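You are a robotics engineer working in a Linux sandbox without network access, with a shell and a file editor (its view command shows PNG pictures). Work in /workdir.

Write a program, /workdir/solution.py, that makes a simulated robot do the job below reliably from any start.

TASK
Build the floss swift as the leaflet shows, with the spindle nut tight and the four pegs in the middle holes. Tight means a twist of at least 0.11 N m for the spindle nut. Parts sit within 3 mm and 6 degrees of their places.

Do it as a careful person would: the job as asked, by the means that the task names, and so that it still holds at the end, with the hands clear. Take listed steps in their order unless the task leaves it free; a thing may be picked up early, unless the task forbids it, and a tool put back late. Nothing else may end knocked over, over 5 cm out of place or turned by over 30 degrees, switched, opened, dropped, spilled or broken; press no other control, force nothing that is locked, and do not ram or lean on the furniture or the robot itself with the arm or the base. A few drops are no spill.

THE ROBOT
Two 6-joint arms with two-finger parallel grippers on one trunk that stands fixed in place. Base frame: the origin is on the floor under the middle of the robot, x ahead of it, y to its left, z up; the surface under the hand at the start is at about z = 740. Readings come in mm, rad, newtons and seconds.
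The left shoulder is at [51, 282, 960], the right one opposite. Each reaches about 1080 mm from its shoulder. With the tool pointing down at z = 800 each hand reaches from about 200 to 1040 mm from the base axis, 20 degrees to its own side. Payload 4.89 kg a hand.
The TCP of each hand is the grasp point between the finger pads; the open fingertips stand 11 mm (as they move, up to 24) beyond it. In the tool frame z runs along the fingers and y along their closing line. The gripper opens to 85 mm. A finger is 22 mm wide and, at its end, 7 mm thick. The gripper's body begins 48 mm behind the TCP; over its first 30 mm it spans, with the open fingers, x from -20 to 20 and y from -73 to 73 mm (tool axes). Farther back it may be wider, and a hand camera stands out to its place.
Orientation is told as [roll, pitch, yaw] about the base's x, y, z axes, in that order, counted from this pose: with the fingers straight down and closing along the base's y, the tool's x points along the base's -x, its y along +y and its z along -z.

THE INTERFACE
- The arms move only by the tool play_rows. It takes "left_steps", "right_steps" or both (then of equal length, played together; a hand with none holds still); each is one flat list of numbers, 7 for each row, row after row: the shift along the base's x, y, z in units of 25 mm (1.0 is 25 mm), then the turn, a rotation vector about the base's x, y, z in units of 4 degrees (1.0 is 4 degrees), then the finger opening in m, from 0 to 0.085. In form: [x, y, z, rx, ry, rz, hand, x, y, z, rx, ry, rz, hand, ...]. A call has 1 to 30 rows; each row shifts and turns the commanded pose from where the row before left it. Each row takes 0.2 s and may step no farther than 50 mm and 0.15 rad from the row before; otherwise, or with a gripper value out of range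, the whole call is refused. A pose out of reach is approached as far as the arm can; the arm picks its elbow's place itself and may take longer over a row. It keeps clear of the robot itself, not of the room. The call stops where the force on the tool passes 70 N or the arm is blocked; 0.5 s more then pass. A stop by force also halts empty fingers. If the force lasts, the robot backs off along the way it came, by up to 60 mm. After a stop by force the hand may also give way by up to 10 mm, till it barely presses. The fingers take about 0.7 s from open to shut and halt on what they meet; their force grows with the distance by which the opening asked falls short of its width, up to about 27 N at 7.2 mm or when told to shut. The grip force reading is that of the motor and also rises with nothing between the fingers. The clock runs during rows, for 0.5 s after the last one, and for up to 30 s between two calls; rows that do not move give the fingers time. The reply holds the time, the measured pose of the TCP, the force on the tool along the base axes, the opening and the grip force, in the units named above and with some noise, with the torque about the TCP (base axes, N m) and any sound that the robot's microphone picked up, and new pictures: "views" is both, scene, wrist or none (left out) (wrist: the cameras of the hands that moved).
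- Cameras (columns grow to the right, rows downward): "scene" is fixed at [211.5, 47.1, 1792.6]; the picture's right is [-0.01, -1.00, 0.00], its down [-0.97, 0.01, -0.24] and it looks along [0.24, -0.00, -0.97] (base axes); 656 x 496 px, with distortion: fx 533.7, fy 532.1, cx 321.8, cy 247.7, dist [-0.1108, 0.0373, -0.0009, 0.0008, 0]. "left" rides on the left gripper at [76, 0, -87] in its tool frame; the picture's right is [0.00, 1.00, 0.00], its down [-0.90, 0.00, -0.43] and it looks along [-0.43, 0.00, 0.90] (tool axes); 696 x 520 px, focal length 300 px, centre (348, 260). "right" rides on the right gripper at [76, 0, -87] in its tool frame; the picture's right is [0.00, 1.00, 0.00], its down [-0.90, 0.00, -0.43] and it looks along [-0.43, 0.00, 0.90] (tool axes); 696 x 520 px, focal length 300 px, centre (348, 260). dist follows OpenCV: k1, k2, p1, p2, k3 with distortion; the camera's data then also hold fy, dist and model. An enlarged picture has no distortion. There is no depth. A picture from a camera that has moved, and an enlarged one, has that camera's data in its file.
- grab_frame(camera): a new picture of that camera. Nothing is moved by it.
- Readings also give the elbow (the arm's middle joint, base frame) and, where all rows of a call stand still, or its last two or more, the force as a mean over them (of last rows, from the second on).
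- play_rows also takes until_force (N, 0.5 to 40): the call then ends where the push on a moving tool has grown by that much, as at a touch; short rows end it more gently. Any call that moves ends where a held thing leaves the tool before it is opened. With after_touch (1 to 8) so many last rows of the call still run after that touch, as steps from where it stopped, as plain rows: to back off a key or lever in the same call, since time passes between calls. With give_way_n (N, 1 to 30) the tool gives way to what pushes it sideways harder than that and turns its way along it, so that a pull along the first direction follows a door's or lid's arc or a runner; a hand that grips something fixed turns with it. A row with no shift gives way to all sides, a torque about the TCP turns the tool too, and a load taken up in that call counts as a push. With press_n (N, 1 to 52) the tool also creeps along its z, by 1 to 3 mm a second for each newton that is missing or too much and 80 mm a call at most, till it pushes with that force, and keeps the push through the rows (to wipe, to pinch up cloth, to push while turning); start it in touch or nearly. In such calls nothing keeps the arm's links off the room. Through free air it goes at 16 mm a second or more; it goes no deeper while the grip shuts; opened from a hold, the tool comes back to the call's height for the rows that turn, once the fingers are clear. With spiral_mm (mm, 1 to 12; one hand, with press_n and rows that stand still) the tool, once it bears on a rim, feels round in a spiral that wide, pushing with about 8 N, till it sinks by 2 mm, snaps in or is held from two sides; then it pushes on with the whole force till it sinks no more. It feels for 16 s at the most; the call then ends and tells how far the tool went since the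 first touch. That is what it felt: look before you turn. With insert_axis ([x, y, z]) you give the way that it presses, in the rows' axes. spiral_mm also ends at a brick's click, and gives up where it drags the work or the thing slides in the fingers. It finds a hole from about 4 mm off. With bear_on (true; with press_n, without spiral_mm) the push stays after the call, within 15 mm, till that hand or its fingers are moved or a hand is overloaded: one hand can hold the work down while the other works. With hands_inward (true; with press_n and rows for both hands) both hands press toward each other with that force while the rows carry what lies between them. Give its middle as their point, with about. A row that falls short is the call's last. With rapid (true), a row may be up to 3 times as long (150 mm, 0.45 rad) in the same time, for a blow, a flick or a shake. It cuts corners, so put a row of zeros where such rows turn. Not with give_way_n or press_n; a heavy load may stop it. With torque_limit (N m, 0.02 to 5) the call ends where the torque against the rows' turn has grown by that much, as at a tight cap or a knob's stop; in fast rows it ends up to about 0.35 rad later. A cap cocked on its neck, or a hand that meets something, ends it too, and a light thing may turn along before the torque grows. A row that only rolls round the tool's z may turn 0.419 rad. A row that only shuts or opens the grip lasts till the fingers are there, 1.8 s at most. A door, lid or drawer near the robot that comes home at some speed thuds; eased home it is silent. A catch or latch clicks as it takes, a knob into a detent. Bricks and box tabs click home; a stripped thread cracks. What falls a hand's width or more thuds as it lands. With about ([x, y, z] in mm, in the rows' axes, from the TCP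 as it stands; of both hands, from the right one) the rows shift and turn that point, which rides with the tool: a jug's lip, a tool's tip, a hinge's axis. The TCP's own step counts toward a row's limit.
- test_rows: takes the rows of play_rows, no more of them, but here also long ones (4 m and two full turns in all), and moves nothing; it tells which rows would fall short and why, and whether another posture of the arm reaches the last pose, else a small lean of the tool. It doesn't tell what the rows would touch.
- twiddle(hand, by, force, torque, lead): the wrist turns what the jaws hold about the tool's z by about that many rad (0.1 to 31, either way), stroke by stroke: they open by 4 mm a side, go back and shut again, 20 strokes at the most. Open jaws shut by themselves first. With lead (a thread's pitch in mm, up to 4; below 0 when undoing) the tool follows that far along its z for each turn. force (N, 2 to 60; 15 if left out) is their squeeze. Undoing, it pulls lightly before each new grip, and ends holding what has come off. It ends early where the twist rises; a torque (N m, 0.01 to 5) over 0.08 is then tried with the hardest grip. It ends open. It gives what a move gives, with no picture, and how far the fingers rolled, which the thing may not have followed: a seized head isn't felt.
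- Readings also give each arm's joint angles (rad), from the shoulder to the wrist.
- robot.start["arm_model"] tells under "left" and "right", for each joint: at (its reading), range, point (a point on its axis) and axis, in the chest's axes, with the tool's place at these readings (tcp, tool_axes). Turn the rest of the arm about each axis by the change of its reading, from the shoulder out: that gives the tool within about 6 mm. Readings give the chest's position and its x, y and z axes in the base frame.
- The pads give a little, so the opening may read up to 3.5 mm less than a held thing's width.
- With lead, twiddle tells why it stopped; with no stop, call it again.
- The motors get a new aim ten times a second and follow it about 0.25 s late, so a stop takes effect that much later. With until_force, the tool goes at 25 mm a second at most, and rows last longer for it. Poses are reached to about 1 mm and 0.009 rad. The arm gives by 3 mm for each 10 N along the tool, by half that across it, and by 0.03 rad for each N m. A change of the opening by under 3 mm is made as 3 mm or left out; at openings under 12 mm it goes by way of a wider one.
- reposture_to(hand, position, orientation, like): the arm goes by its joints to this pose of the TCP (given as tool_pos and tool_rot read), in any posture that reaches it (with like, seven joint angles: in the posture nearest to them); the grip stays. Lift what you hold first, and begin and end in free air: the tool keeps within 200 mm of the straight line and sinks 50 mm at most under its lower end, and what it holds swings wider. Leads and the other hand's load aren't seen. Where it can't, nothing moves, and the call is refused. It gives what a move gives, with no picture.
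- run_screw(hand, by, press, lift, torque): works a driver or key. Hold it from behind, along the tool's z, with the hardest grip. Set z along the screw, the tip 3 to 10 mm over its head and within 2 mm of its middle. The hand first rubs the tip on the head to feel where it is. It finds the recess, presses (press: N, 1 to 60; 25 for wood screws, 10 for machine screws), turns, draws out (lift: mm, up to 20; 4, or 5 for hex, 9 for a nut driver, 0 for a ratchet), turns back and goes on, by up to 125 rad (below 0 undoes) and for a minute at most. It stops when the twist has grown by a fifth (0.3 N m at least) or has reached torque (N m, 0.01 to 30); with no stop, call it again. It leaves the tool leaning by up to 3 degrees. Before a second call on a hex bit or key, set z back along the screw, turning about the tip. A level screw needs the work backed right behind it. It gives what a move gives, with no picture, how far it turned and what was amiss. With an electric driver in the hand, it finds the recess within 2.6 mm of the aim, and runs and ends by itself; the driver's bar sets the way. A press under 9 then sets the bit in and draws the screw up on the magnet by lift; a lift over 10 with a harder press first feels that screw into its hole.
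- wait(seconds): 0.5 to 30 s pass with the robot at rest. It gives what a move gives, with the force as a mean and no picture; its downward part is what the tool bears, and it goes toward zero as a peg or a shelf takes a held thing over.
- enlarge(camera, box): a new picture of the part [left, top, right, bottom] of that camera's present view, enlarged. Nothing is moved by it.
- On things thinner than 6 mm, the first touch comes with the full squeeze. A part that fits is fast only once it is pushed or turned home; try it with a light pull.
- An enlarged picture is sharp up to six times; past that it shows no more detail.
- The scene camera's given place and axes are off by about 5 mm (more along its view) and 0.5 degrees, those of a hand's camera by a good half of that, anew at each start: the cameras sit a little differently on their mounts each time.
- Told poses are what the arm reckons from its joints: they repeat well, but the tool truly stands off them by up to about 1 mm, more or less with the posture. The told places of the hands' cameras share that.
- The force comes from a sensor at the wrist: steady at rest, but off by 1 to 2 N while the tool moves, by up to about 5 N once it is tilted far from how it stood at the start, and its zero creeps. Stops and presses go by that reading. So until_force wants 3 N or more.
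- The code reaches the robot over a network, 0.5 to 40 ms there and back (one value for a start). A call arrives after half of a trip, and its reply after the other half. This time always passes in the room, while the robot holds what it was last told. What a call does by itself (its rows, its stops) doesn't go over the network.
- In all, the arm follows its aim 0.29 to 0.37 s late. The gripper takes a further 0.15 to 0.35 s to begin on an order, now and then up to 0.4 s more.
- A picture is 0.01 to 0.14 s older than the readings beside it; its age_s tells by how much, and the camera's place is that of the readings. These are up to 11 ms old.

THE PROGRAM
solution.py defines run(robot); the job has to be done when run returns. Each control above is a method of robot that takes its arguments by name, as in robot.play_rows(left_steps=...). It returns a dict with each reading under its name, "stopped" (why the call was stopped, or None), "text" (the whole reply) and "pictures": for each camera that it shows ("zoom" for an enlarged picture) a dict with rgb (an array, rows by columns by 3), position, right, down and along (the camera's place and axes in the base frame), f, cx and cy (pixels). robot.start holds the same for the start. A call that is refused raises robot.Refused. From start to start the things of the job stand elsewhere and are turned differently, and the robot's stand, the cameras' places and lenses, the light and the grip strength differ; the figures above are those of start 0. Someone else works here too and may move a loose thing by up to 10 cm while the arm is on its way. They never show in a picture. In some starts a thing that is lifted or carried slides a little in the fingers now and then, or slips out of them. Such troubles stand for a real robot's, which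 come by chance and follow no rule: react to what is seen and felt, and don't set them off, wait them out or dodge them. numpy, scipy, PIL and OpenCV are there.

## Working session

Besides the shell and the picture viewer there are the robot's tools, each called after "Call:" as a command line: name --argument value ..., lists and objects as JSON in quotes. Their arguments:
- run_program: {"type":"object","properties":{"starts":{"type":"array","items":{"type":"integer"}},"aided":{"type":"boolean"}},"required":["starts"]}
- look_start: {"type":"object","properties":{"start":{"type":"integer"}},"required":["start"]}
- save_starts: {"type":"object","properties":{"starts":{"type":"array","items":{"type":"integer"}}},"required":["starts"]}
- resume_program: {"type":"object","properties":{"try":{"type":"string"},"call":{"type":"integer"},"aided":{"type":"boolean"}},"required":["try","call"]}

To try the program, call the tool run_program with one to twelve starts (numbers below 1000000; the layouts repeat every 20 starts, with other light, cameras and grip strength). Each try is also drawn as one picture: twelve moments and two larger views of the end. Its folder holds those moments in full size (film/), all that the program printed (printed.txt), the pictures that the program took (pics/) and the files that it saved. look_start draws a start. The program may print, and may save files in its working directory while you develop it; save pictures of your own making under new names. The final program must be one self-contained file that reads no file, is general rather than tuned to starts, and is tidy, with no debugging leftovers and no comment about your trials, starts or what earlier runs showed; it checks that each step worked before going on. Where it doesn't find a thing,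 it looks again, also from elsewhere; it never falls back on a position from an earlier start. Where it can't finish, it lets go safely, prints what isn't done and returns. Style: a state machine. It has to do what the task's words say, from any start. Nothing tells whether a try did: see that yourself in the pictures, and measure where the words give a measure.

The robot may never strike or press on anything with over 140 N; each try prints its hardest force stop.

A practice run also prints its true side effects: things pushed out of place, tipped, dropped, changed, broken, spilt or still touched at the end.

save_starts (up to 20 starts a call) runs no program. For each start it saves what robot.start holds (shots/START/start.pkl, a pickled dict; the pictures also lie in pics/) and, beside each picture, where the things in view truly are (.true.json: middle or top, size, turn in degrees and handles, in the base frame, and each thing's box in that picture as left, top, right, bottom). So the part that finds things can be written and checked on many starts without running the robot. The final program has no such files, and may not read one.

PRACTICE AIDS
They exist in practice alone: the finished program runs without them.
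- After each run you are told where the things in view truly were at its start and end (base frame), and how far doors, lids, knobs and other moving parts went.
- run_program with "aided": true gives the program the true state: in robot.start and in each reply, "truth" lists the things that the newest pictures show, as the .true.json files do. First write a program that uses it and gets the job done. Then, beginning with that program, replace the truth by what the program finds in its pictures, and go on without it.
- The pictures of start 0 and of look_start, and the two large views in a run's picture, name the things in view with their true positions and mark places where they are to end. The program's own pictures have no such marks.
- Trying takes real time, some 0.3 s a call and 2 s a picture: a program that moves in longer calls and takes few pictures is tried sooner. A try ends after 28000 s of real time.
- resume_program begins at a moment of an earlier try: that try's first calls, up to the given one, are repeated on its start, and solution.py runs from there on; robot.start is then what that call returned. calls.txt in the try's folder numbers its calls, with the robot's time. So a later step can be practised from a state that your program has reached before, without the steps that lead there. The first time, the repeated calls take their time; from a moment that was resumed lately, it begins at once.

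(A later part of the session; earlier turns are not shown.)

```bash
cd /workdir; cat src/a_*.py src/b_*.py src/c_*.py
```

```text
"""Builds the floss swift: feet, hub, washers, arms, spindle nut and four pegs.

Lengths are in mm and angles in rad; a pose is a 4 x 4 matrix. Every part is found by fitting
the edges of its model to pictures of the hand cameras, and a state machine does the steps.
"""
from collections import Counter, namedtuple
from functools import lru_cache
from itertools import product

import cv2
import numpy as np
from scipy.spatial.transform import Rotation

# ---------------------------------------------------------------------------------- geometry

X, Y, Z = np.eye(3)
DEGREE = np.pi / 180
norm = np.linalg.norm


def pose(place=(0, 0, 0), turn=(0, 0, 0)):
    """The pose at a place, turned by a rotation vector."""
    matrix = np.eye(4)
    matrix[:3, :3] = cv2.Rodrigues(np.array(turn, float))[0]
    matrix[:3, 3] = place
    return matrix


def inverse(matrix):
    return np.linalg.inv(matrix)


def carry(matrix, points):
    return np.asarray(points, float) @ matrix[:3, :3].T + matrix[:3, 3]


def nudged(matrix, shift=(0, 0, 0), turn=(0, 0, 0), about=None):
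    """The pose turned about a point (its own origin by default), then shifted."""
    about = matrix[:3, 3] if about is None else np.asarray(about, float)
    return pose(about + shift, turn) @ pose(-about) @ matrix


def raised(matrix, height):
    return nudged(matrix, height * Z)


def turn_between(first, second):
    return Rotation.from_matrix(second[:3, :3] @ first[:3, :3].T).as_rotvec()


def swing(first, second):
    """The shortest turn that takes one direction to another."""
    axis = np.cross(first, second)
    return unit(axis) * np.arctan2(norm(axis), np.dot(first, second))


def unit(vectors):
    return vectors / np.maximum(norm(vectors, axis=-1, keepdims=True), 1e-9)


def wrap(angle, period=2 * np.pi):
    return (angle + period / 2) % period - period / 2


def ramp(values, low, high):
    return np.clip((values - low) / (high - low), 0, 1)


def level(angle):
    """The level direction at an angle from x."""
    return np.array([np.cos(angle), np.sin(angle), 0])


def heading(matrix):
    return np.arctan2(matrix[1, 0], matrix[0, 0])


def lean(matrix):
    """The angle between a pose's z axis and the vertical, either way up."""
    return np.arccos(min(1.0, abs(matrix[2, 2])))


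def levelled(matrix):
    """The pose with its z axis made vertical, the way up that it is."""
    return nudged(matrix, turn=swing(matrix[:3, 2], np.copysign(Z, matrix[2, 2])))


class Solids:
    """A set of boxes and cylinders, each with a pose and half sizes."""

    def __init__(self, poses=(), halves=(), rounds=()):
        self.poses = np.array(poses, float).reshape(-1, 4, 4)
        self.halves = np.array(halves, float).reshape(-1, 3)
        self.rounds = np.array(rounds, bool)

    def __add__(self, other):
        return Solids(np.r_[self.poses, other.poses], np.r_[self.halves, other.halves],
                      np.r_[self.rounds, other.rounds])

    def __iter__(self):
        return (Solids(*each) for each in zip(self.poses, self.halves, self.rounds[:, None]))

    def at(self, matrix):
        return Solids(matrix @ self.poses, self.halves, self.rounds)

    def only(self, keep):
        return Solids(self.poses[keep], self.halves[keep], self.rounds[keep])

    def near(self, points, reach):
        """Those that may come within reach of the points."""
        middle = (points.max(0) + points.min(0)) / 2
        return self.only(self.distances(middle[None])[:, 0] < norm(points - middle, axis=1).max() + reach)

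    def tops(self):
        return self.poses[:, 2, 3] + (np.abs(self.poses[:, 2, :3]) * self.halves).sum(1)

    def local(self, points):
        return (points[None] - self.poses[:, None, :3, 3]) @ self.poses[:, :3, :3]

    def distances(self, points):
        """Signed distances, a row for each solid and a column for each point."""
        local = self.local(points)
        beyond = np.abs(local) - self.halves[:, None]
        tubes = local[self.rounds]
        beyond[self.rounds, :, 0] = np.hypot(tubes[..., 0], tubes[..., 1]) - self.halves[self.rounds, :1]
        beyond[self.rounds, :, 1] = -1e3
        outside = np.maximum(beyond, 0)
        return np.sqrt(np.einsum('spk,spk->sp', outside, outside)) + np.minimum(beyond.max(2), 0)

    def clearance(self, points, enough=30.0):
        return self.near(points, enough).distances(points).min(initial=enough)

    def hide(self, eye, points, grow=0.0):
        """Which points lie behind one of the solids, seen from the eye."""
        start = self.local(eye[None])
        ray = self.local(points) - start + 1e-9
        halves = self.halves[:, None] + grow
        first, second = (-halves - start) / ray, (halves - start) / ray
        enter, leave = np.minimum(first, second).max(2), np.maximum(first, second).min(2)
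        start, ray = start[self.rounds, :, :2], ray[self.rounds, :, :2]
        speed = (ray ** 2).sum(2)
        middle = -(start * ray).sum(2) / speed
        square = middle ** 2 - ((start ** 2).sum(2) - halves[self.rounds, :, 0] ** 2) / speed
        half = np.sqrt(np.maximum(square, 0))
        enter[self.rounds] = np.maximum(enter[self.rounds], middle - half)
        leave[self.rounds] = np.minimum(leave[self.rounds], middle + half)
        return ((enter < leave) & (enter < 1) & (leave > 0)).any(0)

    def skin(self, spacing):
        """Points spread over the surfaces."""
        points = []
        for matrix, half, is_round in zip(self.poses, self.halves, self.rounds):
            counts = np.maximum(2 + is_round, np.ceil(2 * half / spacing).astype(int) + 1)
            grid = np.stack(np.meshgrid(*[np.linspace(-1, 1, n) for n in counts]), -1).reshape(-1, 3)
            grid = grid[np.abs(grid).max(1) > 0.999]
            if is_round:
                grid[:, :2] = unit(grid[:, :2]) * np.abs(grid[:, :2]).max(1, keepdims=True)
            points.append(carry(matrix, grid * half))
        return np.concatenate(points)


def box(xs, ys, zs):
    spans = np.array([xs, ys, zs], float)
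    return Solids(pose(spans.mean(1)), np.ptp(spans, axis=1) / 2, [False])


def tube(radius, zs, x=0.0, y=0.0):
    return Solids(pose((x, y, np.mean(zs))), (radius, radius, np.ptp(zs) / 2), [True])


def link(first, second, thickness, half_width):
    """A box between two points of the y-z plane."""
    first, second = np.r_[0.0, first], np.r_[0.0, second]
    return Solids(pose((first + second) / 2, swing(Z, unit(second - first))),
                  (half_width, thickness / 2, norm(second - first) / 2 + thickness / 3), [False])


# ------------------------------------------------------------------------------------ models

def line(first, second, spacing=3.0):
    """An edge: rows of a point and the edge's direction there."""
    first, second = np.array(first, float), np.array(second, float)
    count = max(4, int(norm(second - first) / spacing))
    points = first + np.outer(np.linspace(0, 1, count + 2)[1:-1], second - first)
    return np.c_[points, np.tile(unit(second - first), (count, 1))]


def ring(radius, z, x=0.0, y=0.0):
    angle = np.linspace(0, 2 * np.pi, int(14 + 1.5 * radius), endpoint=False)
    cos, sin = np.cos(angle), np.sin(angle)
    return np.c_[x + radius * cos, y + radius * sin, z + 0 * cos, -sin, cos, 0 * cos]


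def box_edges(xs, ys, zs, spacing):
    """The level edges of a box."""
    return ([line((xs[0], y, z), (xs[1], y, z), spacing) for y in ys for z in zs]
            + [line((x, ys[0], z), (x, ys[1], z), spacing) for x in xs for z in zs])


class Shape:
    """A rigid thing: its solids, its sharp edges, and the flanks of what is turned about its z."""

    def __init__(self, name, tint, solids, edges, flanks=(), width=0.0, bulk=None):
        self.name, self.tint, self.solids, self.width = name, tint, solids, width
        self.edges, self.flanks = edges, flanks
        self.bulk = solids if bulk is None else bulk
        self.points = self.bulk.skin(max(5.0, np.max(self.bulk.halves) / 20))
        self.is_round = bool(self.bulk.rounds.all())
        self.height = np.ptp(self.points[:, 2])

    def outline(self, eye):
        """Samples of all edges as seen from the eye, and the number of each one's edge."""
        edges = list(self.edges)
        bearing, reach = np.arctan2(eye[1], eye[0]), np.hypot(eye[0], eye[1])
        for (r0, z0), (r1, z1) in self.flanks:
            cos = (r0 + (r1 - r0) * (eye[2] - z0) / (z1 - z0)) / max(reach, 1e-6)
            if abs(cos) < 0.9:
                for angle in bearing + np.arccos(cos) * np.array([-1, 1]):
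                    edges.append(line(r0 * level(angle) + z0 * Z, r1 * level(angle) + z1 * Z, 2.0))
        return np.concatenate(edges), np.repeat(np.arange(len(edges)), [len(e) for e in edges])


def bar_parts(length, width, height, notch, holes):
    """Solids and edges of a bar along x with a half-lap notch in its top."""
    end, side, top, lip = length / 2, width / 2, height / 2, notch / 2 + NOTCH_CHAMFER
    sides = (-side, side)
    solids = box((-end, end), sides, (-top, 0))
    edges = [line((-end, y, -top), (end, y, -top)) for y in sides]
    edges += [line((-notch / 2, y, 0), (notch / 2, y, 0)) for y in sides]
    for way in (-1, 1):
        solids += box((way * notch / 2, way * end), sides, (-top, top))
        edges += [line((way * lip, y, top), (way * end, y, top)) for y in sides]
        edges += [line((way * end, y, -top), (way * end, y, top)) for y in sides]
        edges += [line((way * x, -side, z), (way * x, side, z))
                  for x, z in ((end, -top), (end, top), (lip, top), (notch / 2, 0))]
    edges += [ring(4.25 if x else 4.4, z, x) for x in holes for z in (-top, top if x else 0)]
    return solids, edges


def disc(name, tint, radius, height, chamfer, bore):
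    top = height / 2
    edges = [ring(r, way * z) for way in (-1, 1)
             for r, z in ((radius, top - chamfer), (radius - chamfer, top), (bore, top))]
    flank = ((radius, chamfer - top), (radius, top - chamfer))
    solids = tube(radius, (chamfer - top, top - chamfer)) + tube(radius - chamfer, (-top, top))
    return Shape(name, tint, solids, edges, [flank], 2 * radius)


def spindle_foot():
    solids, edges = bar_parts(220, 40, 18, 40.3, ())
    rod = tube(4, (0, SHOULDER)) + tube(3, (SHOULDER, TIP - 1))
    edges += [ring(3.9, SHOULDER + 0.3), ring(2.05, TIP + 0.2)]
    flanks = [((4, 2), (4, SHOULDER - 1)), ((3, SHOULDER), (3, TIP - 1))]
    return Shape('spindle foot', 'wood', solids + rod, edges, flanks, 40, solids)


def feet():
    """The spindle foot with the cross foot on it."""
    edges = [np.c_[carry(CROSSWISE, edge[:, :3]), edge[:, 3:] @ CROSSWISE[:3, :3].T] for edge in CROSS_FOOT.edges]
    return Shape('feet', 'wood', SPINDLE_FOOT.solids + CROSS_FOOT.solids.at(CROSSWISE),
                 SPINDLE_FOOT.edges + edges, SPINDLE_FOOT.flanks)


def nut():
    """A knurled head on a collar."""
    head, collar = ((12.8, -3), (12.8, 6)), ((7, -7), (7, -3))
    solids = tube(12.7, (-2.3, 6.2)) + tube(12.05, (-3, 7)) + tube(7, (-7, -3))
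    edges = [ring(12.05, 7), ring(4.42, 7), ring(12.05, -3), ring(7, -7), ring(3.35, -7)]
    return Shape('spindle nut', 'brass', solids, edges, [head, collar], 25.4)


def peg():
    stem, body, head = ((3.9, -38.3), (3.95, -25.5)), ((7.5, -25.5), (7.5, 26.5)), ((9.38, 26.6), (9.62, 33))
    solids = (tube(3.95, (-38, -25.5)) + tube(2.7, (-39.5, -38)) + tube(7.45, (-25.5, 26.5))
              + tube(9.1, (26.5, 35)) + tube(7.85, (35, 38.5)))
    edges = [ring(*stem[0]), ring(*body[0]), ring(*head[0]), ring(7.95, 38.5)]
    return Shape('peg', 'purple', solids, edges, [stem, body, head], 18.6)


def board():
    """The board with its peg rack and pins, about the middle of the rack."""
    plate, rack = ((-155, 155), (-175, 565), (-17, -8)), ((-110.5, 110.5), (-15, 15), (-8, 8))
    pins = [tube(r, (-8, top), x, -80) for x in (-5, 75) for r, top in ((8, 1), (4, 6))]
    solids = sum(pins, box(*plate) + box(*rack) + tube(4, (-8, 0), -90, -80))
    edges = box_edges(*plate, 12.0) + box_edges(*rack, 6.0)
    return Shape('board', 'wood', solids, edges, bulk=box(*rack))


NOTCH_CHAMFER = 1.5
SHOULDER, TIP = 66.0, 75.0          # heights on the spindle, from the middle of its foot
PEG_HOLE = 98.0                     # from the spindle to an arm's middle hole
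PEG_STEM = 14.0
PEG_TIP = -39.5 * Z
TABLE_TOP = 740.0
OVER = pose(turn=np.pi * X)
AROUND = pose(turn=np.pi * Z)
CROSSWISE = pose(turn=90 * DEGREE * Z) @ OVER
NUT_TWIN = pose(4 * Z) @ OVER       # the nut the other way up, with its head's face in the same place

BOARD = board()
SPINDLE_FOOT = spindle_foot()
CROSS_FOOT = Shape('cross foot', 'wood', *bar_parts(220, 40, 18, 40.3, (0,)), width=40)
FEET = feet()
ARM = Shape('arm', 'wood', *bar_parts(270, 30, 16, 30.3, (-122, -98, -74, 0, 74, 98, 122)), width=30)
HUB = disc('hub', 'wood', 19.92, 30, 1.0, 5.15)
WASHER = disc('washer', 'white', 15, 5, 0.4, 4.85)
NUT = nut()
PEG = peg()
BARS, TWO_SIDED = (CROSS_FOOT, ARM), (HUB, WASHER)
TABLE = box((0, 1500), (-1500, 1500), (TABLE_TOP - 40, TABLE_TOP))


def fingertip(opening):
    """How far the fingertips stand beyond the TCP."""
    return 10.8 + np.sqrt(57.49 ** 2 - (37 - (85.3 - opening) / 2) ** 2) - 44


@lru_cache(maxsize=None)
def gripper(opening):
    """The solids of a hand in its tool frame."""
    tip, half = fingertip(opening), opening / 2
    solids = tube(37.5, (-150, -63)) + box((-11, 11), (-19, 19), (-63, -48.6))
    for way in (-1, 1):
        inner, outer = (way * (half + 7.5), tip - 45), (way * (half + 25.5), tip - 51)
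        solids += box((-11, 11), (way * half, way * (half + 7)), (tip - 37.4, tip - 2))
        solids += box((-9, 9), (way * half, way * (half + 7)), (tip - 2, tip))
        solids += box((-8, 8), (way * (half + 7), way * (half + 14)), (tip - 45, tip - 6.5))
        solids += link(inner, outer, 14, 13.5)
        solids += link((way * 13.2, -77.5), inner, 12, 19.5)
        solids += link((way * (55 + 0.15 * opening), -63 - 0.28 * opening), outer, 13, 19.5)
    return solids


@lru_cache(maxsize=None)
def hand_points(opening):
    """Points on a hand, on its camera and on its wrist, in the tool frame."""
    behind = box((30, 105), (-26, 26), (-122, -72)) + tube(50, (-300, -150))
    points = np.r_[gripper(opening).skin(7.0), behind.skin(16.0)]
    return points[(gripper(opening) + behind).distances(points).min(0) > -1]


def hand_marks(opening):
    """The edges of the finger pads and of the palm that a hand's own camera sees."""
    tip, edges = fingertip(opening), []
    for way in (-1, 1):
        face, rubber, back = way * (opening / 2 + np.array([0, 1.5, 6.56]))
        edges += [line(*ends, spacing) for *ends, spacing in (
            ((-10.95, face, tip - 34), (-10.95, face, tip - 5), 2),
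            ((-6, face, tip), (6, face, tip), 1.5),
            ((10.95, rubber, tip - 29), (10.95, rubber, tip - 5), 2),
            ((10.95, back, tip - 25), (10.95, back, tip - 5), 2),
            ((10.13, face, tip - 2.27), (10.13, back, tip - 2.27), 0.8),
            ((10.95, rubber, tip - 37.4), (10.95, back - 2 * way, tip - 37.4), 0.6),
            ((10.25, way * 7.86, -48.66), (10.25, way * 18.48, -48.66), 1),
            ((10.14, 0, -50.71), (10.25, way * 7.86, -48.66), 0.8),
            ((10.25, way * 18.48, -48.66), (11.35, way * 18.48, -51.66), 0.6))]
    return Shape('hand', None, tube(37.5, (-150, -140)), edges)


# ------------------------------------------------------------------------------------ vision

CAMERA_MOUNT = pose((76.2, 0, -86.6), -25.5 * DEGREE * Y) @ pose(turn=90 * DEGREE * Z)
COLOUR_AXES = np.float32([[0.3, 0.5, 0.2], [0.8, 0, -0.8], [-0.4, 0.8, -0.4]])


class View:
    """A picture of a hand's camera, as log brightness, red against blue and green against both."""

    def __init__(self, picture, tool, mount, opening, cast=(0, 0, 0)):
        self.tool, self.camera = tool, tool @ mount
        self.eye = self.camera[:3, 3]
        self.focal, self.centre = picture['f'], np.array([picture['cx'], picture['cy']]) - 0.5
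        rgb = picture['rgb'].astype(np.float32) + 16
        self.plain = cv2.transform(rgb, COLOUR_AXES)
        self.image = cv2.transform(np.log(rgb), COLOUR_AXES) - np.float32(cast)
        self.size = np.array(self.image.shape[1::-1])
        self.hand = gripper(round(opening)).at(tool)

    def project(self, points):
        local = (points - self.eye) @ self.camera[:3, :3]
        return local[..., :2] * (self.focal / np.maximum(local[..., 2:], 1.0)) + self.centre

    def pixel_size(self, points):
        return (points - self.eye) @ self.camera[:3, 2] / self.focal

    def covers(self, points, border=4):
        pixels = self.project(points)
        return ((pixels > border) & (pixels < self.size - 1 - border)).all(-1)

    def read(self, points, image=None):
        pixels = self.project(points).astype(np.float32)
        image = self.image if image is None else image
        return cv2.remap(image, pixels, None, cv2.INTER_LINEAR, borderMode=cv2.BORDER_REPLICATE)

    def cast(self):
        """The colour of the brighter half of the picture, which is taken for grey."""
        pixels = self.image[::4, ::4].reshape(-1, 3)
        return np.median(pixels[pixels[:, 0] > np.median(pixels[:, 0])], 0) * (0, 1, 1)

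    def tinted(self, tint, masks):
        """Two shares for each pixel: how much it has of a tint outside the masking solids, and how much is masked."""
        bright, red, green = cv2.split(cv2.GaussianBlur(self.image, (0, 0), 0.8))
        share = {'wood': lambda: ramp(red, 0.08, 0.18) * ramp(green, 0.16, 0.1) * ramp(green, -0.25, -0.15),
                 'brass': lambda: ramp(red, 0.2, 0.4) * ramp(green, 0.07, 0.14),
                 'purple': lambda: ramp(green, -0.12, -0.22),
                 'white': lambda: ramp(bright - np.median(bright), 0, 0.6) * ramp(red, 0.3, 0.15)}[tint]()
        shares = np.dstack([share, 0 * share])
        for solid in masks:
            hull = cv2.convexHull(self.project(solid.skin(50.0)).astype(np.int32))
            cv2.fillConvexPoly(shares, hull, (0, 1))
        return shares


class Trace:
    """The visible edge samples of a shape in one view, in the shape's own frame."""

    def __init__(self, view, shape, at, others, margin):
        samples, edges = shape.outline(carry(inverse(at), view.eye))
        keep = view.covers(carry(at, samples[:, :3]))
        samples, edges = samples[keep], edges[keep]
        points = carry(at, samples[:, :3])
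        keep = ~shape.solids.at(at).hide(view.eye, points, -0.12)
        samples, edges, points = samples[keep], edges[keep], points[keep]
        if others is not None and len(points):
            before = points + (4 * margin + 1) * unit(view.eye - points)
            around = (others + view.hand).near(np.r_[points, [view.eye]], margin)
            keep = ~(around.hide(view.eye, before, margin) | around.hide(view.eye, points, -0.6))
            samples, edges = samples[keep], edges[keep]
        self.view, self.samples, self.edges = view, samples, edges
        self.weights = np.minimum(1, np.sqrt(12 / np.bincount(edges, minlength=1)[edges]))

    def place(self, at):
        """The samples' points, their directions along the edge and those across it."""
        points, along = carry(at, self.samples[:, :3]), self.samples[:, 3:] @ at[:3, :3].T
        return points, along, unit(np.cross(along, points - self.view.eye))

    def scan(self, at, reach):
        """Looks across each edge for steps of colour and keeps their offsets and strengths."""
        self.points, along, self.across = self.place(at)
        self.pixel = self.view.pixel_size(self.points)
        step = np.maximum(0.7 * self.pixel, reach / 14)[:, None]
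        offsets = np.arange(-16, 17) * step
        lines = self.points[:, None] + offsets[..., None] * self.across[:, None]
        aside = (along * np.minimum(1.5 * step, 1.2 * self.pixel[:, None] + 0.2))[:, None]
        colour = sum(self.view.read(lines + k * aside, self.view.plain) for k in (-1, 0, 1))
        change = norm(colour[:, 2:] - colour[:, :-2], axis=2) / colour[:, 8:-8, :1].mean(1)
        before, here, after = change[:, :-2], change[:, 1:-1], change[:, 2:]
        peak = (here >= before) & (here > after)
        bend = np.minimum(before - 2 * here + after, -1e-6)
        self.offsets = offsets[:, 2:-2] + step * np.clip((before - after) / (2 * bend), -1, 1)
        contrast = np.maximum(here - np.quantile(change, 0.3, axis=1)[:, None], 0)
        noise = 0.015 + 1.5 * np.median(change)
        self.strengths = peak * contrast ** 2 / (contrast ** 2 + noise ** 2)
        self.strengths *= 0.6 + 0.4 * contrast / (contrast + 0.3)

    def match(self, at, spread):
        """For each sample: its point, the offset to the likeliest step and the trust in that."""
        points = carry(at, self.samples[:, :3])
        gaps = self.offsets - ((points - self.points) * self.across).sum(1)[:, None]
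        spread = np.maximum(spread, 0.8 * self.pixel)[:, None]
        trust = self.strengths * np.exp(-0.5 * (gaps / spread) ** 2)
        rows, best = np.arange(len(points)), trust.argmax(1)
        return points, gaps[rows, best], trust[rows, best]


class Fit:
    """A shape's pose, with the share of its visible edges that the pictures bear out."""

    def __init__(self, at, quality=0.0, seen=0.0):
        self.at, self.quality, self.seen = at, quality, seen

    @property
    def merit(self):
        return self.quality * self.seen / (self.seen + 15)


def sweep(views, shape, starts, reach, others):
    """Slides each start level to where its edges meet most contrast; gives them best first."""
    grain = max(1.0, reach / 7, min(view.pixel_size(starts[0][:3, 3]) for view in views))
    steps = np.arange(-round(reach / grain), round(reach / grain) + 1) * grain
    shifts = np.stack(np.meshgrid(steps, steps), -1).reshape(-1, 2)
    scores, mass = np.zeros((len(starts), len(shifts))), np.full((len(starts), 1), 10.0)
    for view in views:
        blur = max(0.7 * grain / max(view.pixel_size(starts[0][:3, 3]), 0.02), 0.5)
        image, traces = cv2.GaussianBlur(view.image, (0, 0), min(blur, 12)), {}
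        for k, start in enumerate(starts):
            attitude = tuple(np.round(4 * start[:3, :3]).flat)
            if attitude not in traces:
                traces[attitude] = Trace(view, shape, start, others, 1.0)
            trace = traces[attitude]
            if len(trace.samples) < 8:
                continue
            every = 1 + len(trace.samples) // 160
            points, _, across = (part[::every] for part in trace.place(start))
            pixels = view.project(points)
            moves = np.stack([view.project(points + axis) - pixels for axis in (X, Y)], 1)
            middles = pixels[:, None] + shifts @ moves
            aside = (view.project(points + grain * across) - pixels)[:, None]
            sides = [cv2.remap(image, (middles + way * aside).astype(np.float32), None,
                               cv2.INTER_LINEAR, borderMode=cv2.BORDER_REPLICATE) for way in (-1, 1)]
            change = norm(sides[0] - sides[1], axis=2)
            scores[k] += every * trace.weights[::every] @ (change / (change + 0.15))
            mass[k] += trace.weights.sum()
    scores = scores / mass - 0.01 * (norm(shifts, axis=1) / max(reach, 1)) ** 2
    return [nudged(starts[k], (*shifts[scores[k].argmax()], 0)) for k in np.argsort(-scores.max(1))], grain


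def refine(views, shape, start, slack, others, reach=2.0, expected=None, axes=np.eye(3)):
    """Draws a shape's edges onto those in the pictures.

    slack tells how far the pose may stray from the expected one: three shifts in mm and three
    turns in degrees, along the given axes.
    """
    expected = start if expected is None else expected
    frame = np.kron(np.eye(2), axes)
    stiffness = frame @ np.diag((np.array(slack) * np.repeat([1, DEGREE], 3)) ** -2.0) @ frame.T
    at = start
    for span in (reach, max(reach / 3, 0.6), 0.5):
        traces = [Trace(view, shape, at, others, 0.6 + span / 3) for view in views]
        traces = [trace for trace in traces if len(trace.samples) >= 6]
        if not traces:
            return Fit(at)
        for trace in traces:
            trace.scan(at, span)
        for spread in span * np.array([0.7, 0.5, 0.35, 0.25]):
            stray = np.r_[at[:3, 3] - expected[:3, 3], turn_between(expected, at)]
            normal, pull = stiffness.copy(), -stiffness @ stray
            for trace in traces:
                points, gaps, trust = trace.match(at, spread)
                rows = np.c_[trace.across, np.cross(points - at[:3, 3], trace.across)]
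                weights = trust * trace.weights / (0.1 ** 2 + trace.pixel ** 2 + (spread / 2) ** 2)
                normal += rows.T @ (rows * weights[:, None])
                pull += rows.T @ (weights * gaps)
            step = np.linalg.solve(normal, pull)
            at = nudged(at, step[:3], step[3:])
    seen = sum(trace.weights.sum() for trace in traces)
    borne = sum(trace.weights @ np.minimum(1, trace.match(at, 0.25)[2] / 0.6) for trace in traces)
    return Fit(at, borne / seen, seen)


def match(views, shape, starts, reach, slack, others, tries=3, axes=np.eye(3)):
    """The best fit that is reached from the most promising of some unlike starts."""
    ranked, grain = sweep(views, shape, starts, reach, others)
    chosen = []
    for start in ranked:
        if not any(abs(start[2, 3] - other[2, 3]) < 1 and norm(turn_between(start, other)) < 0.3
                   for other in chosen):
            chosen.append(start)
    fits = [refine(views, shape, start, slack, others, 1.5 * grain + 0.5, axes=axes) for start in chosen[:tries]]
    if shape is NUT:
        fits += [refine(views, shape, fit.at @ NUT_TWIN, slack, others, 1.5, axes=axes) for fit in fits]
    return max(fits, key=lambda fit: fit.merit)


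def calibrate(picture, opening):
    """The camera's true pose on the hand, from where the pads and the palm appear."""
    view, shape, fits = View(picture, np.eye(4), CAMERA_MOUNT, opening), hand_marks(opening), []
    for depth in np.arange(-10, 11, 2.0):
        (start,), _ = sweep([view], shape, [pose(depth * Z)], 7.0, None)
        fits.append(refine([view], shape, start, (4, 4, 5, 0.4, 0.4, 0.4), None, 1.5, np.eye(4)))
    fit = max(fits, key=lambda fit: fit.merit)
    return Fit(inverse(fit.at) @ CAMERA_MOUNT, fit.quality, fit.seen)
```

```bash
cd /workdir; cat src/d_*.py src/e_*.py
```

```text
# ----------------------------------------------------------------------------------- finding

CELL = 3.0
LYING_FLAT, LYING_ANYHOW = (5, 5, 0.5, 0.03, 0.03, 3), (5, 5, 5, 6, 6, 3)


class Thing:
    """A shape at a pose."""

    def __init__(self, shape, at):
        self.shape, self.at = shape, at

    @property
    def place(self):
        return self.at[:3, 3]

    @property
    def solids(self):
        return self.shape.solids.at(self.at)

    @property
    def points(self):
        return carry(self.at, self.shape.points)


def solids_of(things):
    return sum((thing.solids for thing in things), Solids())


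def yawed(sides, step, offsets):
    return [[pose(turn=(yaw + offset) * DEGREE * Z) @ side for offset in offsets for side in sides]
            for yaw in range(0, 180, step)]


@lru_cache(maxsize=None)
def postures(shape, lying):
    """The ways in which a shape may stand or lie, in groups that look alike from above."""
    if shape is PEG:
        return yawed([pose(turn=way * 90 * DEGREE * Y) for way in (-1, 1)], 15, (0, -5, 5)) if lying else [[pose()]]
    if shape.is_round:
        tilted = [pose(turn=tilt * DEGREE * level(way * DEGREE))
                  for tilt, step in ((22, 45), (50, 30), (90, 20)) for way in range(0, 360, step)]
        return [[pose()] + tilted + [OVER] * (shape is NUT)]
    return yawed({BOARD: [pose(), AROUND], SPINDLE_FOOT: [pose()]}.get(shape, [pose(), OVER]), 5, (0, -1.7, 1.7))


def rest_height(shape, at):
    """How high a shape's origin lies above what bears it; a standing peg rests on its shoulder."""
    height = -(shape.points @ at[2, :3]).min()
    if shape is BOARD:
        return height + 9
    return height - PEG_STEM if shape is PEG and at[2, 2] > 0.9 else height


@lru_cache(maxsize=None)
def stencils(shape, lying, group):
    """Level cuts through a shape: each one's height, and weights for its inside and its rim."""
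    at = postures(shape, lying)[group][0]
    points, cuts = carry(at, shape.points), []
    xs, ys = (CELL * np.arange(-n, n + 1) for n in (np.abs(points[:, :2]).max(0) / CELL).astype(int) + 4)
    for height in (-20, 0, 20) if np.ptp(points[:, 2]) > 50 else (0,):
        grid = np.stack(np.meshgrid(xs, ys, height), -1).reshape(-1, 3)
        gap = shape.bulk.at(at).distances(grid).min(0).reshape(len(ys), len(xs))
        inside, rim = gap < 0, (gap > 4) & (gap < 10)
        cuts.append((height, np.float32(inside / inside.sum() - rim / rim.sum())))
    return cuts


def spots(view, shape, known, area, count):
    """The places where a view's colours look most like the shape, with postures and scores."""
    alike = sum((thing.shape.bulk.at(thing.at) for thing in known if thing.shape.tint == shape.tint), Solids())
    shares = view.tinted(shape.tint, alike)
    reach = 1.25 * (view.eye[2] - TABLE_TOP)
    span = np.arange(-reach, reach, CELL)
    grid = np.stack(np.meshgrid(view.eye[0] + span, view.eye[1] + span, 0), -1)[:, :, 0]
    inside = area.distances(grid.reshape(-1, 3) + TABLE_TOP * Z).reshape(grid.shape[:2]) <= 0

    @lru_cache(maxsize=None)
    def ground(z):
        return cv2.split(view.read(grid + z * Z, shares) * view.covers(grid + z * Z, 0)[..., None])

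    def likeness(z, weights):
        tinted, masked = ground(z)
        return cv2.filter2D(tinted, -1, weights) * (1 + cv2.filter2D(masked, -1, np.maximum(weights, 0)))

    for lying in (False, True) if shape is PEG else (False,):
        groups = postures(shape, lying)
        heights = [round(TABLE_TOP + 9 - carry(turns[0], shape.points)[:, 2].min()) for turns in groups]
        scores = np.array([np.mean([likeness(height + rise, weights)
                                    for rise, weights in stencils(shape, lying, group)], 0)
                           for group, height in enumerate(heights)])
        score = scores.max(0) * inside
        for _ in range(count):
            row, column = np.unravel_index(score.argmax(), score.shape)
            if score[row, column] < (0.1 if shape.tint == 'white' else 0.4):
                break
            group = scores[:, row, column].argmax()
            place = grid[row, column] + heights[group] * Z
            yield place, groups[group], score[row, column]
            outline = carry(pose(place) @ groups[group][0], shape.points)[:, :2] - grid[0, 0, :2]
            outline = cv2.convexHull(np.int32(outline / CELL))
            cv2.fillConvexPoly(score, outline, 0)
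            cv2.polylines(score, [outline], True, 0, 4)


def along_sight(eye, place, height):
    """The point at a height that looks the same as a place from the eye."""
    return eye + (place - eye) * (height - eye[2]) / (place[2] - eye[2])


def resting(eye, place, shape, turns, ground):
    """The poses along a line of sight in which the shape would be borne by the ground."""
    starts = []
    for top in np.unique(np.round(ground.tops())):
        poses = [nudged(turn, along_sight(eye, place, top + rest_height(shape, turn))) for turn in turns]
        sole = carry(poses[0], shape.points) * (1, 1, 0) + top * Z
        below, above = ((ground.near(sole, 6).distances(sole + rise * Z) < 0).any(0).mean() for rise in (-3, 4))
        if below > above + 0.05 and above < 0.2:
            starts += poses
    return starts


def slanting(eye, place, shape, turns, ground):
    """The poses of a bar that leans on things on the board or lies on its side, with its ends on two lines of sight."""
    if ground.clearance(place[None]) > place[2] - TABLE_TOP - 2:
        return []
    starts, rises = [], place[2] + np.arange(0, 100, 16)
    for turn, first, second in product(turns, rises, rises):
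        ends = [along_sight(eye, place + way * 110 * turn[:3, 0], rise) for way, rise in ((-1, first), (1, second))]
        at = pose(np.mean(ends, 0), swing(turn[:3, 0], unit(ends[1] - ends[0]))) @ turn
        if 0 < ground.clearance(np.linspace(*ends, 20)) < 28:
            starts += [at @ pose(turn=roll * DEGREE * X) for roll in range(-90, 90, 18)]
    return starts


def sightings(view, shape, known, area, count, lies):
    """The good fits of a shape in one view, each with a score."""
    others = solids_of(known)
    slack = (5, 5, 3, 8, 8, 1) if shape.is_round else LYING_FLAT if lies is resting else LYING_ANYHOW
    enough = 0.7 if shape in BARS else 0.6 if shape.tint in ('wood', 'white') else 0.45
    for place, turns, score in spots(view, shape, known, area, count):
        starts = lies(view.eye, place, shape, turns, others + TABLE)
        if not starts:
            continue
        fit = match([view], shape, starts, 9.0, slack, others, 3 if lies is resting else 12)
        if shape in BARS and fit.merit < 0.85:
            starts = [fit.at @ pose(slide * X) @ side for slide in range(-36, 37, 9) for side in (pose(), OVER)]
            fit = max(fit, match([view], shape, starts, 5.0, slack, others), key=lambda fit: fit.merit)
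        if fit.merit > enough:
            yield fit.merit + 0.6 * score, Thing(shape, fit.at)


def search(views, wanted, known, area):
    """Looks for the wanted shapes in an area, among the known things; gives those that it finds."""
    shapes, found = list(dict.fromkeys(wanted)), []
    rounds = [(shape, resting) for shape in shapes] + [(shape, slanting) for shape in shapes if shape in BARS]
    for shape, lies in sorted(rounds, key=lambda pair: pair[0].is_round):
        missing = wanted.count(shape) - sum(thing.shape is shape for thing in found)
        seen = [pair for view in views if missing
                for pair in sightings(view, shape, known + found, area, missing + 2, lies)]
        for _, thing in sorted(seen, key=lambda pair: -pair[0]):
            if missing and solids_of(found).clearance(carry(thing.at, 0.6 * shape.points)) > -2:
                found.append(thing)
                missing -= 1
    return found


# ------------------------------------------------------------------------------------- hands

DOWN = pose(turn=np.pi * Y)
WIDE_OPEN = 85.0
ROLL_LIMIT = 2.75                   # of the last joint, to either side
BRISK, CARRYING, CREEPING = 45.0, 18.0, 3.0         # mm a row
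TOUCH = 4.0                         # N


class Setback(Exception):
    """Something did not go as it should."""


def attitude(place, yaw, pitch=0.0):
    """A tool pose with the fingers down; a positive pitch raises the camera's side."""
    return pose(place, yaw * Z) @ DOWN @ pose(turn=pitch * Y)


def yaw_of(tool):
    return heading(nudged(tool, turn=swing(tool[:3, 2], -Z)) @ DOWN)


class Hand:
    """One arm with its gripper and camera. load is what it holds, posed in the tool frame."""

    def __init__(self, robot, name):
        self.robot, self.name, self.side = robot, name, 1 if name == 'left' else -1
        self.mount, self.cast, self.load = CAMERA_MOUNT, np.zeros(3), None
        self.note(robot.start)
        self.aim, self.grip = self.tool, WIDE_OPEN

    def note(self, reply):
        place, angles, self.opening, self.force, self.torque = (
            reply[f'{self.name}_{key}']
            for key in ('tool_pos', 'tool_rot', 'opening', 'wrist_force', 'wrist_torque'))
        self.tool = pose(place, Rotation.from_euler('xyz', angles).as_rotvec()) @ DOWN

    @property
    def held(self):
        """The load where it now is."""
        return Thing(self.load.shape, self.tool @ self.load.at)

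    def stretch(self, place):
        """The level way to a place from the axis on which the arm swings."""
        return place[:2] - (60, self.side * 420)

    def bearing(self, place):
        """The way in which the arm stretches out to a place."""
        x, y = self.stretch(place)
        return np.arctan2(y, x) + self.side * np.arcsin(132 / max(np.hypot(x, y), 140))

    def roll(self, tool):
        return wrap(yaw_of(tool) - self.bearing(tool[:3, 3]))

    def is_cramped(self, tool):
        """Whether the wrist would have to roll too far or come too near the shoulder."""
        return abs(self.roll(tool)) > ROLL_LIMIT or norm(self.stretch(carry(tool, -242 * Z))) < 275

    def wrist(self, tool):
        """The middle of the joint at the end of the forearm."""
        across = level(self.bearing(tool[:3, 3]) + np.pi / 2)
        return carry(tool, -242 * Z) + 100 * unit(np.cross(across, tool[:3, 2]))

    def path(self, first, last, pace, spin=0.14):
        """Poses along a straight line, with the wrist rolling the way that its joint allows."""
        rolls = np.array([self.roll(first), self.roll(last)])
        tilts = np.array([swing(-Z, tool[:3, 2]) for tool in (first, last)])
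        places = np.array([first[:3, 3], last[:3, 3]])
        yaws = rolls + [self.bearing(place) for place in places]
        turn = abs(yaws[1] - yaws[0]) * 1.03 + norm(tilts[1] - tilts[0])
        count = int(max(norm(places[1] - places[0]) / pace, turn / spin)) + 1
        shares = [np.array([1 - share, share]) for share in np.arange(1, count + 1) / count]
        return [pose(share @ places, share @ tilts) @ attitude((0, 0, 0), share @ yaws) for share in shares]

    def rows(self, poses):
        rows = [[*(last[:3, 3] - first[:3, 3]) / 25, *turn_between(first, last) / (4 * DEGREE), self.grip / 1000]
                for first, last in zip([self.aim] + poses, poses)]
        return {f'{self.name}_steps': np.round(rows, 6).ravel().tolist()}

    def reaches(self, tool):
        poses = self.path(self.aim, tool, 80.0, 0.4)
        return 'every row is in reach' in self.robot.test_rows(**self.rows(poses))['text']

    def play(self, poses, **limits):
        """Goes through the poses; gives False if one of the limits ended that early."""
        for first in range(0, len(poses), 30):
            part = poses[first:first + 30]
            reply = self.robot.play_rows(**self.rows(part), **limits)
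            self.note(reply)
            self.aim = self.tool if reply['stopped'] else part[-1]
            if reply['stopped']:
                if 'asked' not in reply['stopped']:
                    raise Setback(reply['stopped'])
                return False
        return True

    def move(self, *goals, pace=None):
        """Goes from goal to goal through free air, and comes to rest."""
        poses = [self.aim]
        for goal in goals:
            if not np.allclose(goal, poses[-1], atol=1e-3):
                poses += self.path(poses[-1], goal, pace or (CARRYING if self.load else BRISK)) + [goal]
        self.play(poses[1:])

    def reckon(self):
        """Counts the next moves from where the tool really is."""
        self.aim = self.tool

    def steady(self, goal, point, window=(4 * X, 4 * Y)):
        """Brings a point that rides with the tool exactly to where it is in the goal pose.

        The arm rounds steps of under a millimetre, so each correction goes out and back. The window
        holds two directions, each divided by the miss that is allowed along it.
        """
        for share in (1, 0.8) + (0.5,) * 10:
            miss = point - carry(self.tool @ inverse(goal), point)
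            if norm(window @ miss) < 1 and abs(miss[2]) < 1.5:
                break
            target = nudged(self.aim, share * miss)
            self.play([nudged(target, (1.7, 1.7, 2)), target])

    def feel(self, goal, force=TOUCH):
        """Creeps straight down to a goal's height until something is touched; gives what is left."""
        self.play(self.path(self.aim, raised(self.aim, goal[2, 3] - self.tool[2, 3]), CREEPING), until_force=force)
        return self.tool[2, 3] - goal[2, 3]

    def rest(self):
        """Stands still for a moment, which makes force and torque read as means."""
        self.note(self.robot.wait(seconds=0.5))

    def set_fingers(self, opening):
        self.grip = min(opening, WIDE_OPEN)
        self.play([self.aim])

    def shut_on(self, width):
        """Shuts the fingers on something of that width, or else opens them again."""
        opening = self.grip
        self.set_fingers(0)
        if not -3.5 < self.opening - width < 2:
            self.set_fingers(opening)
            raise Setback('the fingers did not shut on the part')

    def take_on(self, thing):
        """Makes a thing the load; the fingers have centred it."""
        hold = inverse(self.tool) @ thing.at
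        self.load = Thing(thing.shape, nudged(hold, -hold[1, 3] * Y))

    def let_go(self, opening):
        self.load = None
        self.set_fingers(opening)
        self.reckon()

    def look(self, points=None):
        """A new view, enlarged round the given points."""
        if points is None:
            picture = self.robot.grab_frame(camera=self.name)['pictures'][self.name]
        else:
            picture = self.enlarge(points)
        return View(picture, self.tool, self.mount, self.opening, self.cast)

    def enlarge(self, points):
        whole = self.robot.start['pictures'][self.name]
        size = np.array(whole['rgb'].shape[1::-1])
        local = carry(inverse(self.tool @ self.mount), points)
        pixels = whole['f'] * local[:, :2] / np.maximum(local[:, 2:], 1) + (whole['cx'], whole['cy'])
        pixels = np.clip(pixels, 0, size)
        half = size / 2 * np.clip(((np.ptp(pixels, axis=0) + 40) / size).max(), 1 / 6, 0.98)
        middle = np.clip((pixels.min(0) + pixels.max(0)) / 2, half, size - half)
        corners = np.r_[middle - half, middle + half].round(2).tolist()
        return self.robot.enlarge(camera=self.name, box=corners)['pictures']['zoom']

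    def calibrate(self):
        """Learns the camera's place and colour cast; gives whether the fingers were made out."""
        marks = np.concatenate(hand_marks(self.opening).edges)[:, :3]
        fit = calibrate(self.enlarge(carry(self.tool, marks)), self.opening)
        if fit.quality > 0.8:
            self.mount = fit.at
        self.cast = self.cast + self.look().cast()
        return fit.quality > 0.8
```

```bash
cd /workdir; cat src/f_*.py
```

```text
# ---------------------------------------------------------------------------------- planning

Choice = namedtuple('Choice', 'cost tool opening width')
AMPLE = 5.0                         # mm of room that are as good as any more
YAWS = np.arange(-180, 180, 15) * DEGREE
MEETING_PLACE = (540, 0, TABLE_TOP + 370)


def room_for(hand, choice, obstacles, thing=Solids()):
    """The room that a hand has at a choice's pose and on its way straight down to it."""
    opened, shut = (carry(choice.tool, hand_points(round(gap))) for gap in (choice.opening, choice.width))
    if (hand.is_cramped(choice.tool) or obstacles.clearance(hand.wrist(choice.tool)[None], 70) < 70
            or obstacles.clearance(shut, 1.0) < 0.5):
        return 0.0
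    around = (obstacles + thing).near(opened, 45)
    if around.clearance(opened, 1.0) < 0.5:
        return 0.0
    return min(around.clearance(opened + rise * Z, AMPLE) for rise in (AMPLE, 15, 28, 45))


def best_choice(hand, choices, obstacles, thing=Solids()):
    """The cheapest choice that leaves the hand room, if there is one."""
    best, worth = None, -np.inf
    for choice in sorted(choices, key=lambda choice: choice.cost):
        if AMPLE - choice.cost <= worth:
            break
        room = room_for(hand, choice, obstacles, thing)
        if room > 1 and room - choice.cost > worth and hand.reaches(choice.tool):
            best, worth = choice, room - choice.cost
    return best


def awkwardness(tool):
    """Grows as the camera turns away from the robot and as the tool leans."""
    return abs(yaw_of(tool)) / 2 + lean(tool)


def across(side, distance):
    """The tool's pose at a distance along a bar, facing one side of it, with the camera over its middle."""
    way = np.sign(distance)
    return side @ pose(distance * X) @ np.diag([-way, way, -1, 1])


def bar_holds(bar, distances):
    """Ways to take a bar from a side that faces up, at best a broad one."""
    shape = bar.shape
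    for quarter, (width, height) in enumerate([(shape.width, shape.height), (shape.height, shape.width)] * 2):
        side = bar.at @ pose(turn=quarter * 90 * DEGREE * X)
        for (rank, distance), way in product(enumerate(distances if side[2, 2] > 0.55 else ()), (-1, 1)):
            depths = height / 2 - np.array([2.5, 6.5, 9.5])
            yield 3 * (rank + quarter % 2), across(side, way * distance), width, depths


def round_holds(thing):
    """Ways to take a round thing across its axis, at best with the hand along that, from its top.

    The more askew it is taken, the more often it has to be put down and taken anew to get it upright.
    """
    shape, axis = thing.shape, thing.at[:3, 2]
    is_level, is_two_sided = lean(thing.at) < 8 * DEGREE, shape in TWO_SIDED
    is_upright = is_level and (axis[2] > 0 or is_two_sided)
    middles, width, depths = {HUB: ([0], HUB.width, (7, 2)), WASHER: ([0], WASHER.width, (2.5, 1.2, -0.3)),
                              NUT: ([2], NUT.width, (5.5, 3.5, 1))}.get(shape, ([30], PEG.width, (14,)))
    for yaw in YAWS if is_level else np.arctan2(axis[1], axis[0]) + np.array([0, np.pi]):
        tilt = np.arctan2(-axis @ level(yaw), axis[2])
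        along = np.clip(-wrap(tilt, np.pi) / DEGREE, -30, 50)
        for pitch in np.array((0, 12, 22, -15) if is_upright else (along, -30, -22, -10, 0, 20, 40)) * DEGREE:
            if shape is PEG and lean(thing.at) > 30 * DEGREE:
                middles, width = (6, 13, -18), 14.9
                depths = (np.array([6, 4.5, 3]) - 9.2 * abs(np.sin(pitch))) / np.cos(pitch)
            askew = wrap(tilt + pitch, np.pi if is_two_sided else 2 * np.pi)
            regrasps = sum(not low < askew / DEGREE < high for low, high in ((-32, 63), (-130, 162)))
            cost = 4 * abs(askew) + 6 * regrasps + 3 * (is_upright and pitch != 0)
            for rank, middle in enumerate(middles):
                yield cost + 3 * rank ** 2, attitude(carry(thing.at, middle * Z), yaw, pitch), width, depths


def grasps(holds):
    """Each hold at several depths, and with the fingers wide or close by the thing."""
    for cost, middle, width, depths in holds:
        for rank, depth in enumerate(depths):
            for extra, spare, aside in ((0, 22, 0), (1, 11, 0), (1, 14, 5.3), (1, 14, -5.3)):
                tool = middle @ pose((0, aside, depth - fingertip(width)))
                yield Choice(cost + awkwardness(tool) + 1.5 * rank + extra, tool, width + spare, width)


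def placings(hand, seat, width, radial=None):
    """Ways to bring a hand's load to a seat; radial is a line along which the fingers should open."""
    shape = hand.load.shape
    turns = [pose(turn=yaw * Z) for yaw in YAWS] if shape.is_round else [pose(), AROUND]
    if shape in TWO_SIDED:
        turns += [turn @ OVER for turn in turns]
    for turn in turns:
        tool = seat @ turn @ inverse(hand.load.at)
        cost = awkwardness(tool) + norm(turn_between(hand.aim, tool)) / 2 - 3 * tool[2, 0]
        if radial is not None:
            cost += 6 * norm(np.cross(radial, tool[:3, 1]))
        if -tool[2, 2] > np.cos((25 if shape is NUT else 66) * DEGREE):
            yield Choice(cost, tool, width + 13, width)


def layings(hand, places, obstacles):
    """Ways to put a hand's load down at some places so that it stays, at best the right way up."""
    load = hand.load
    rests = {PEG: {90: 0}, NUT: {0: 0, 90: 3, 180: 6}}.get(load.shape, {0: 0, 180: 0})
    for pitch in np.arange(-30, 61, 5) * DEGREE:
        tilt = np.arccos(np.clip((attitude((0, 0, 0), 0, pitch) @ load.at)[2, 2], -1, 1)) / DEGREE
        cost = min(extra + (abs(tilt - rest) / 8) ** 2 for rest, extra in rests.items())
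        for rank, place in enumerate(places if cost < 10 else []):
            for yaw in np.array([90, -90, 45, -45, 0]) * DEGREE:
                tool = attitude((0, 0, 0), yaw, pitch)
                points = carry(tool, load.points)
                tool = nudged(tool, place - points.mean(0) * (1, 1, 0) + (1 - points[:, 2].min()) * Z)
                if obstacles.clearance(carry(tool, load.points) + 10 * Z, 10) >= 10:
                    for drop in (0, 3, 6):
                        yield Choice(cost + rank / 2 + drop / 3 + abs(np.cos(yaw)), raised(tool, drop),
                                     hand.opening + 13, hand.opening)


def meeting(giver, top):
    """The tool poses in which one hand offers a bar and the other takes it from the side that is to be on top."""
    shape = giver.load.shape
    hold = across(top, np.copysign(52, top[0, 0])) @ pose((shape.height / 2 - 2.5 - fingertip(shape.width)) * Z)
    roll = np.arctan2(-hold[1, 2], hold[2, 2])
    offer = (attitude(MEETING_PLACE, (90 * giver.side + np.copysign(45, roll)) * DEGREE)
             @ pose(turn=-roll / 2 * X) @ pose(-top[:3, 3]))
    return offer, offer @ hold


def way_out(thing, obstacles, front):
    """The level shift along a free path, behind the front, that gives a thing and a hand on it most room."""
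    points, hand = thing.points, thing.place + np.outer((50, 80, 110), Z)
    around = obstacles.only(obstacles.tops() > points[:, 2].min() + 3)
    ways = [distance * level(yaw) for distance in (20, 40, 60) for yaw in YAWS]
    ways = [way for way in ways if way[0] > min(front - thing.place[0], -1)]
    least = min(around.clearance(points), 0) - 0.5
    return max(ways, key=lambda way: around.clearance(points + way, 20) + around.clearance(hand + way, 90) - norm(way) / 4
               - 100 * any(around.clearance(points + share * way) < least for share in (0.1, 0.3, 0.6, 1)))


def body_points(hand):
    """Points on a hand and its load, in the tool frame; empty fingers may have any opening."""
    if hand.load:
        return np.r_[hand_points(round(hand.opening)), hand.load.points]
    return np.unique(np.concatenate([hand_points(opening) for opening in (0, 30, 60, 85)]), axis=0)


def is_clear(hand, tools, obstacles, margin):
    points = body_points(hand)
    return all(obstacles.clearance(carry(tool, points), margin) >= margin for tool in tools)


def route(hand, goal, obstacles):
    """Up, across and down to a goal, no higher than it takes to pass over everything."""
    ends = hand.aim, goal
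    lowest = [carry(end, body_points(hand))[:, 2].min() for end in ends]
    for height in TABLE_TOP + np.arange(48, 400, 12):
        first, last = (raised(end, max(0, height - low)) for end, low in zip(ends, lowest))
        if is_clear(hand, [first] + hand.path(first, last, 25.0, 0.2), obstacles, 10):
            return first, last, goal
    raise Setback('there is no free way')


def viewpoint(hand, tool, marks, obstacles):
    """The pose moved aside just so far that neither hand nor load hides the marks."""
    blind = gripper(round(hand.opening)) + hand.load.solids
    for distance in (16, 26, 38, 50):
        for angle in np.array([180, 135, 225, 90, 270, 0]) * DEGREE:
            aside = nudged(tool, distance * level(yaw_of(tool) + np.pi + angle))
            eye = carry(aside, hand.mount[:3, 3])
            if not blind.at(aside).hide(eye, marks, 1.5).any() and is_clear(hand, [aside], obstacles, 5):
                return aside
    return raised(tool, 25)
```

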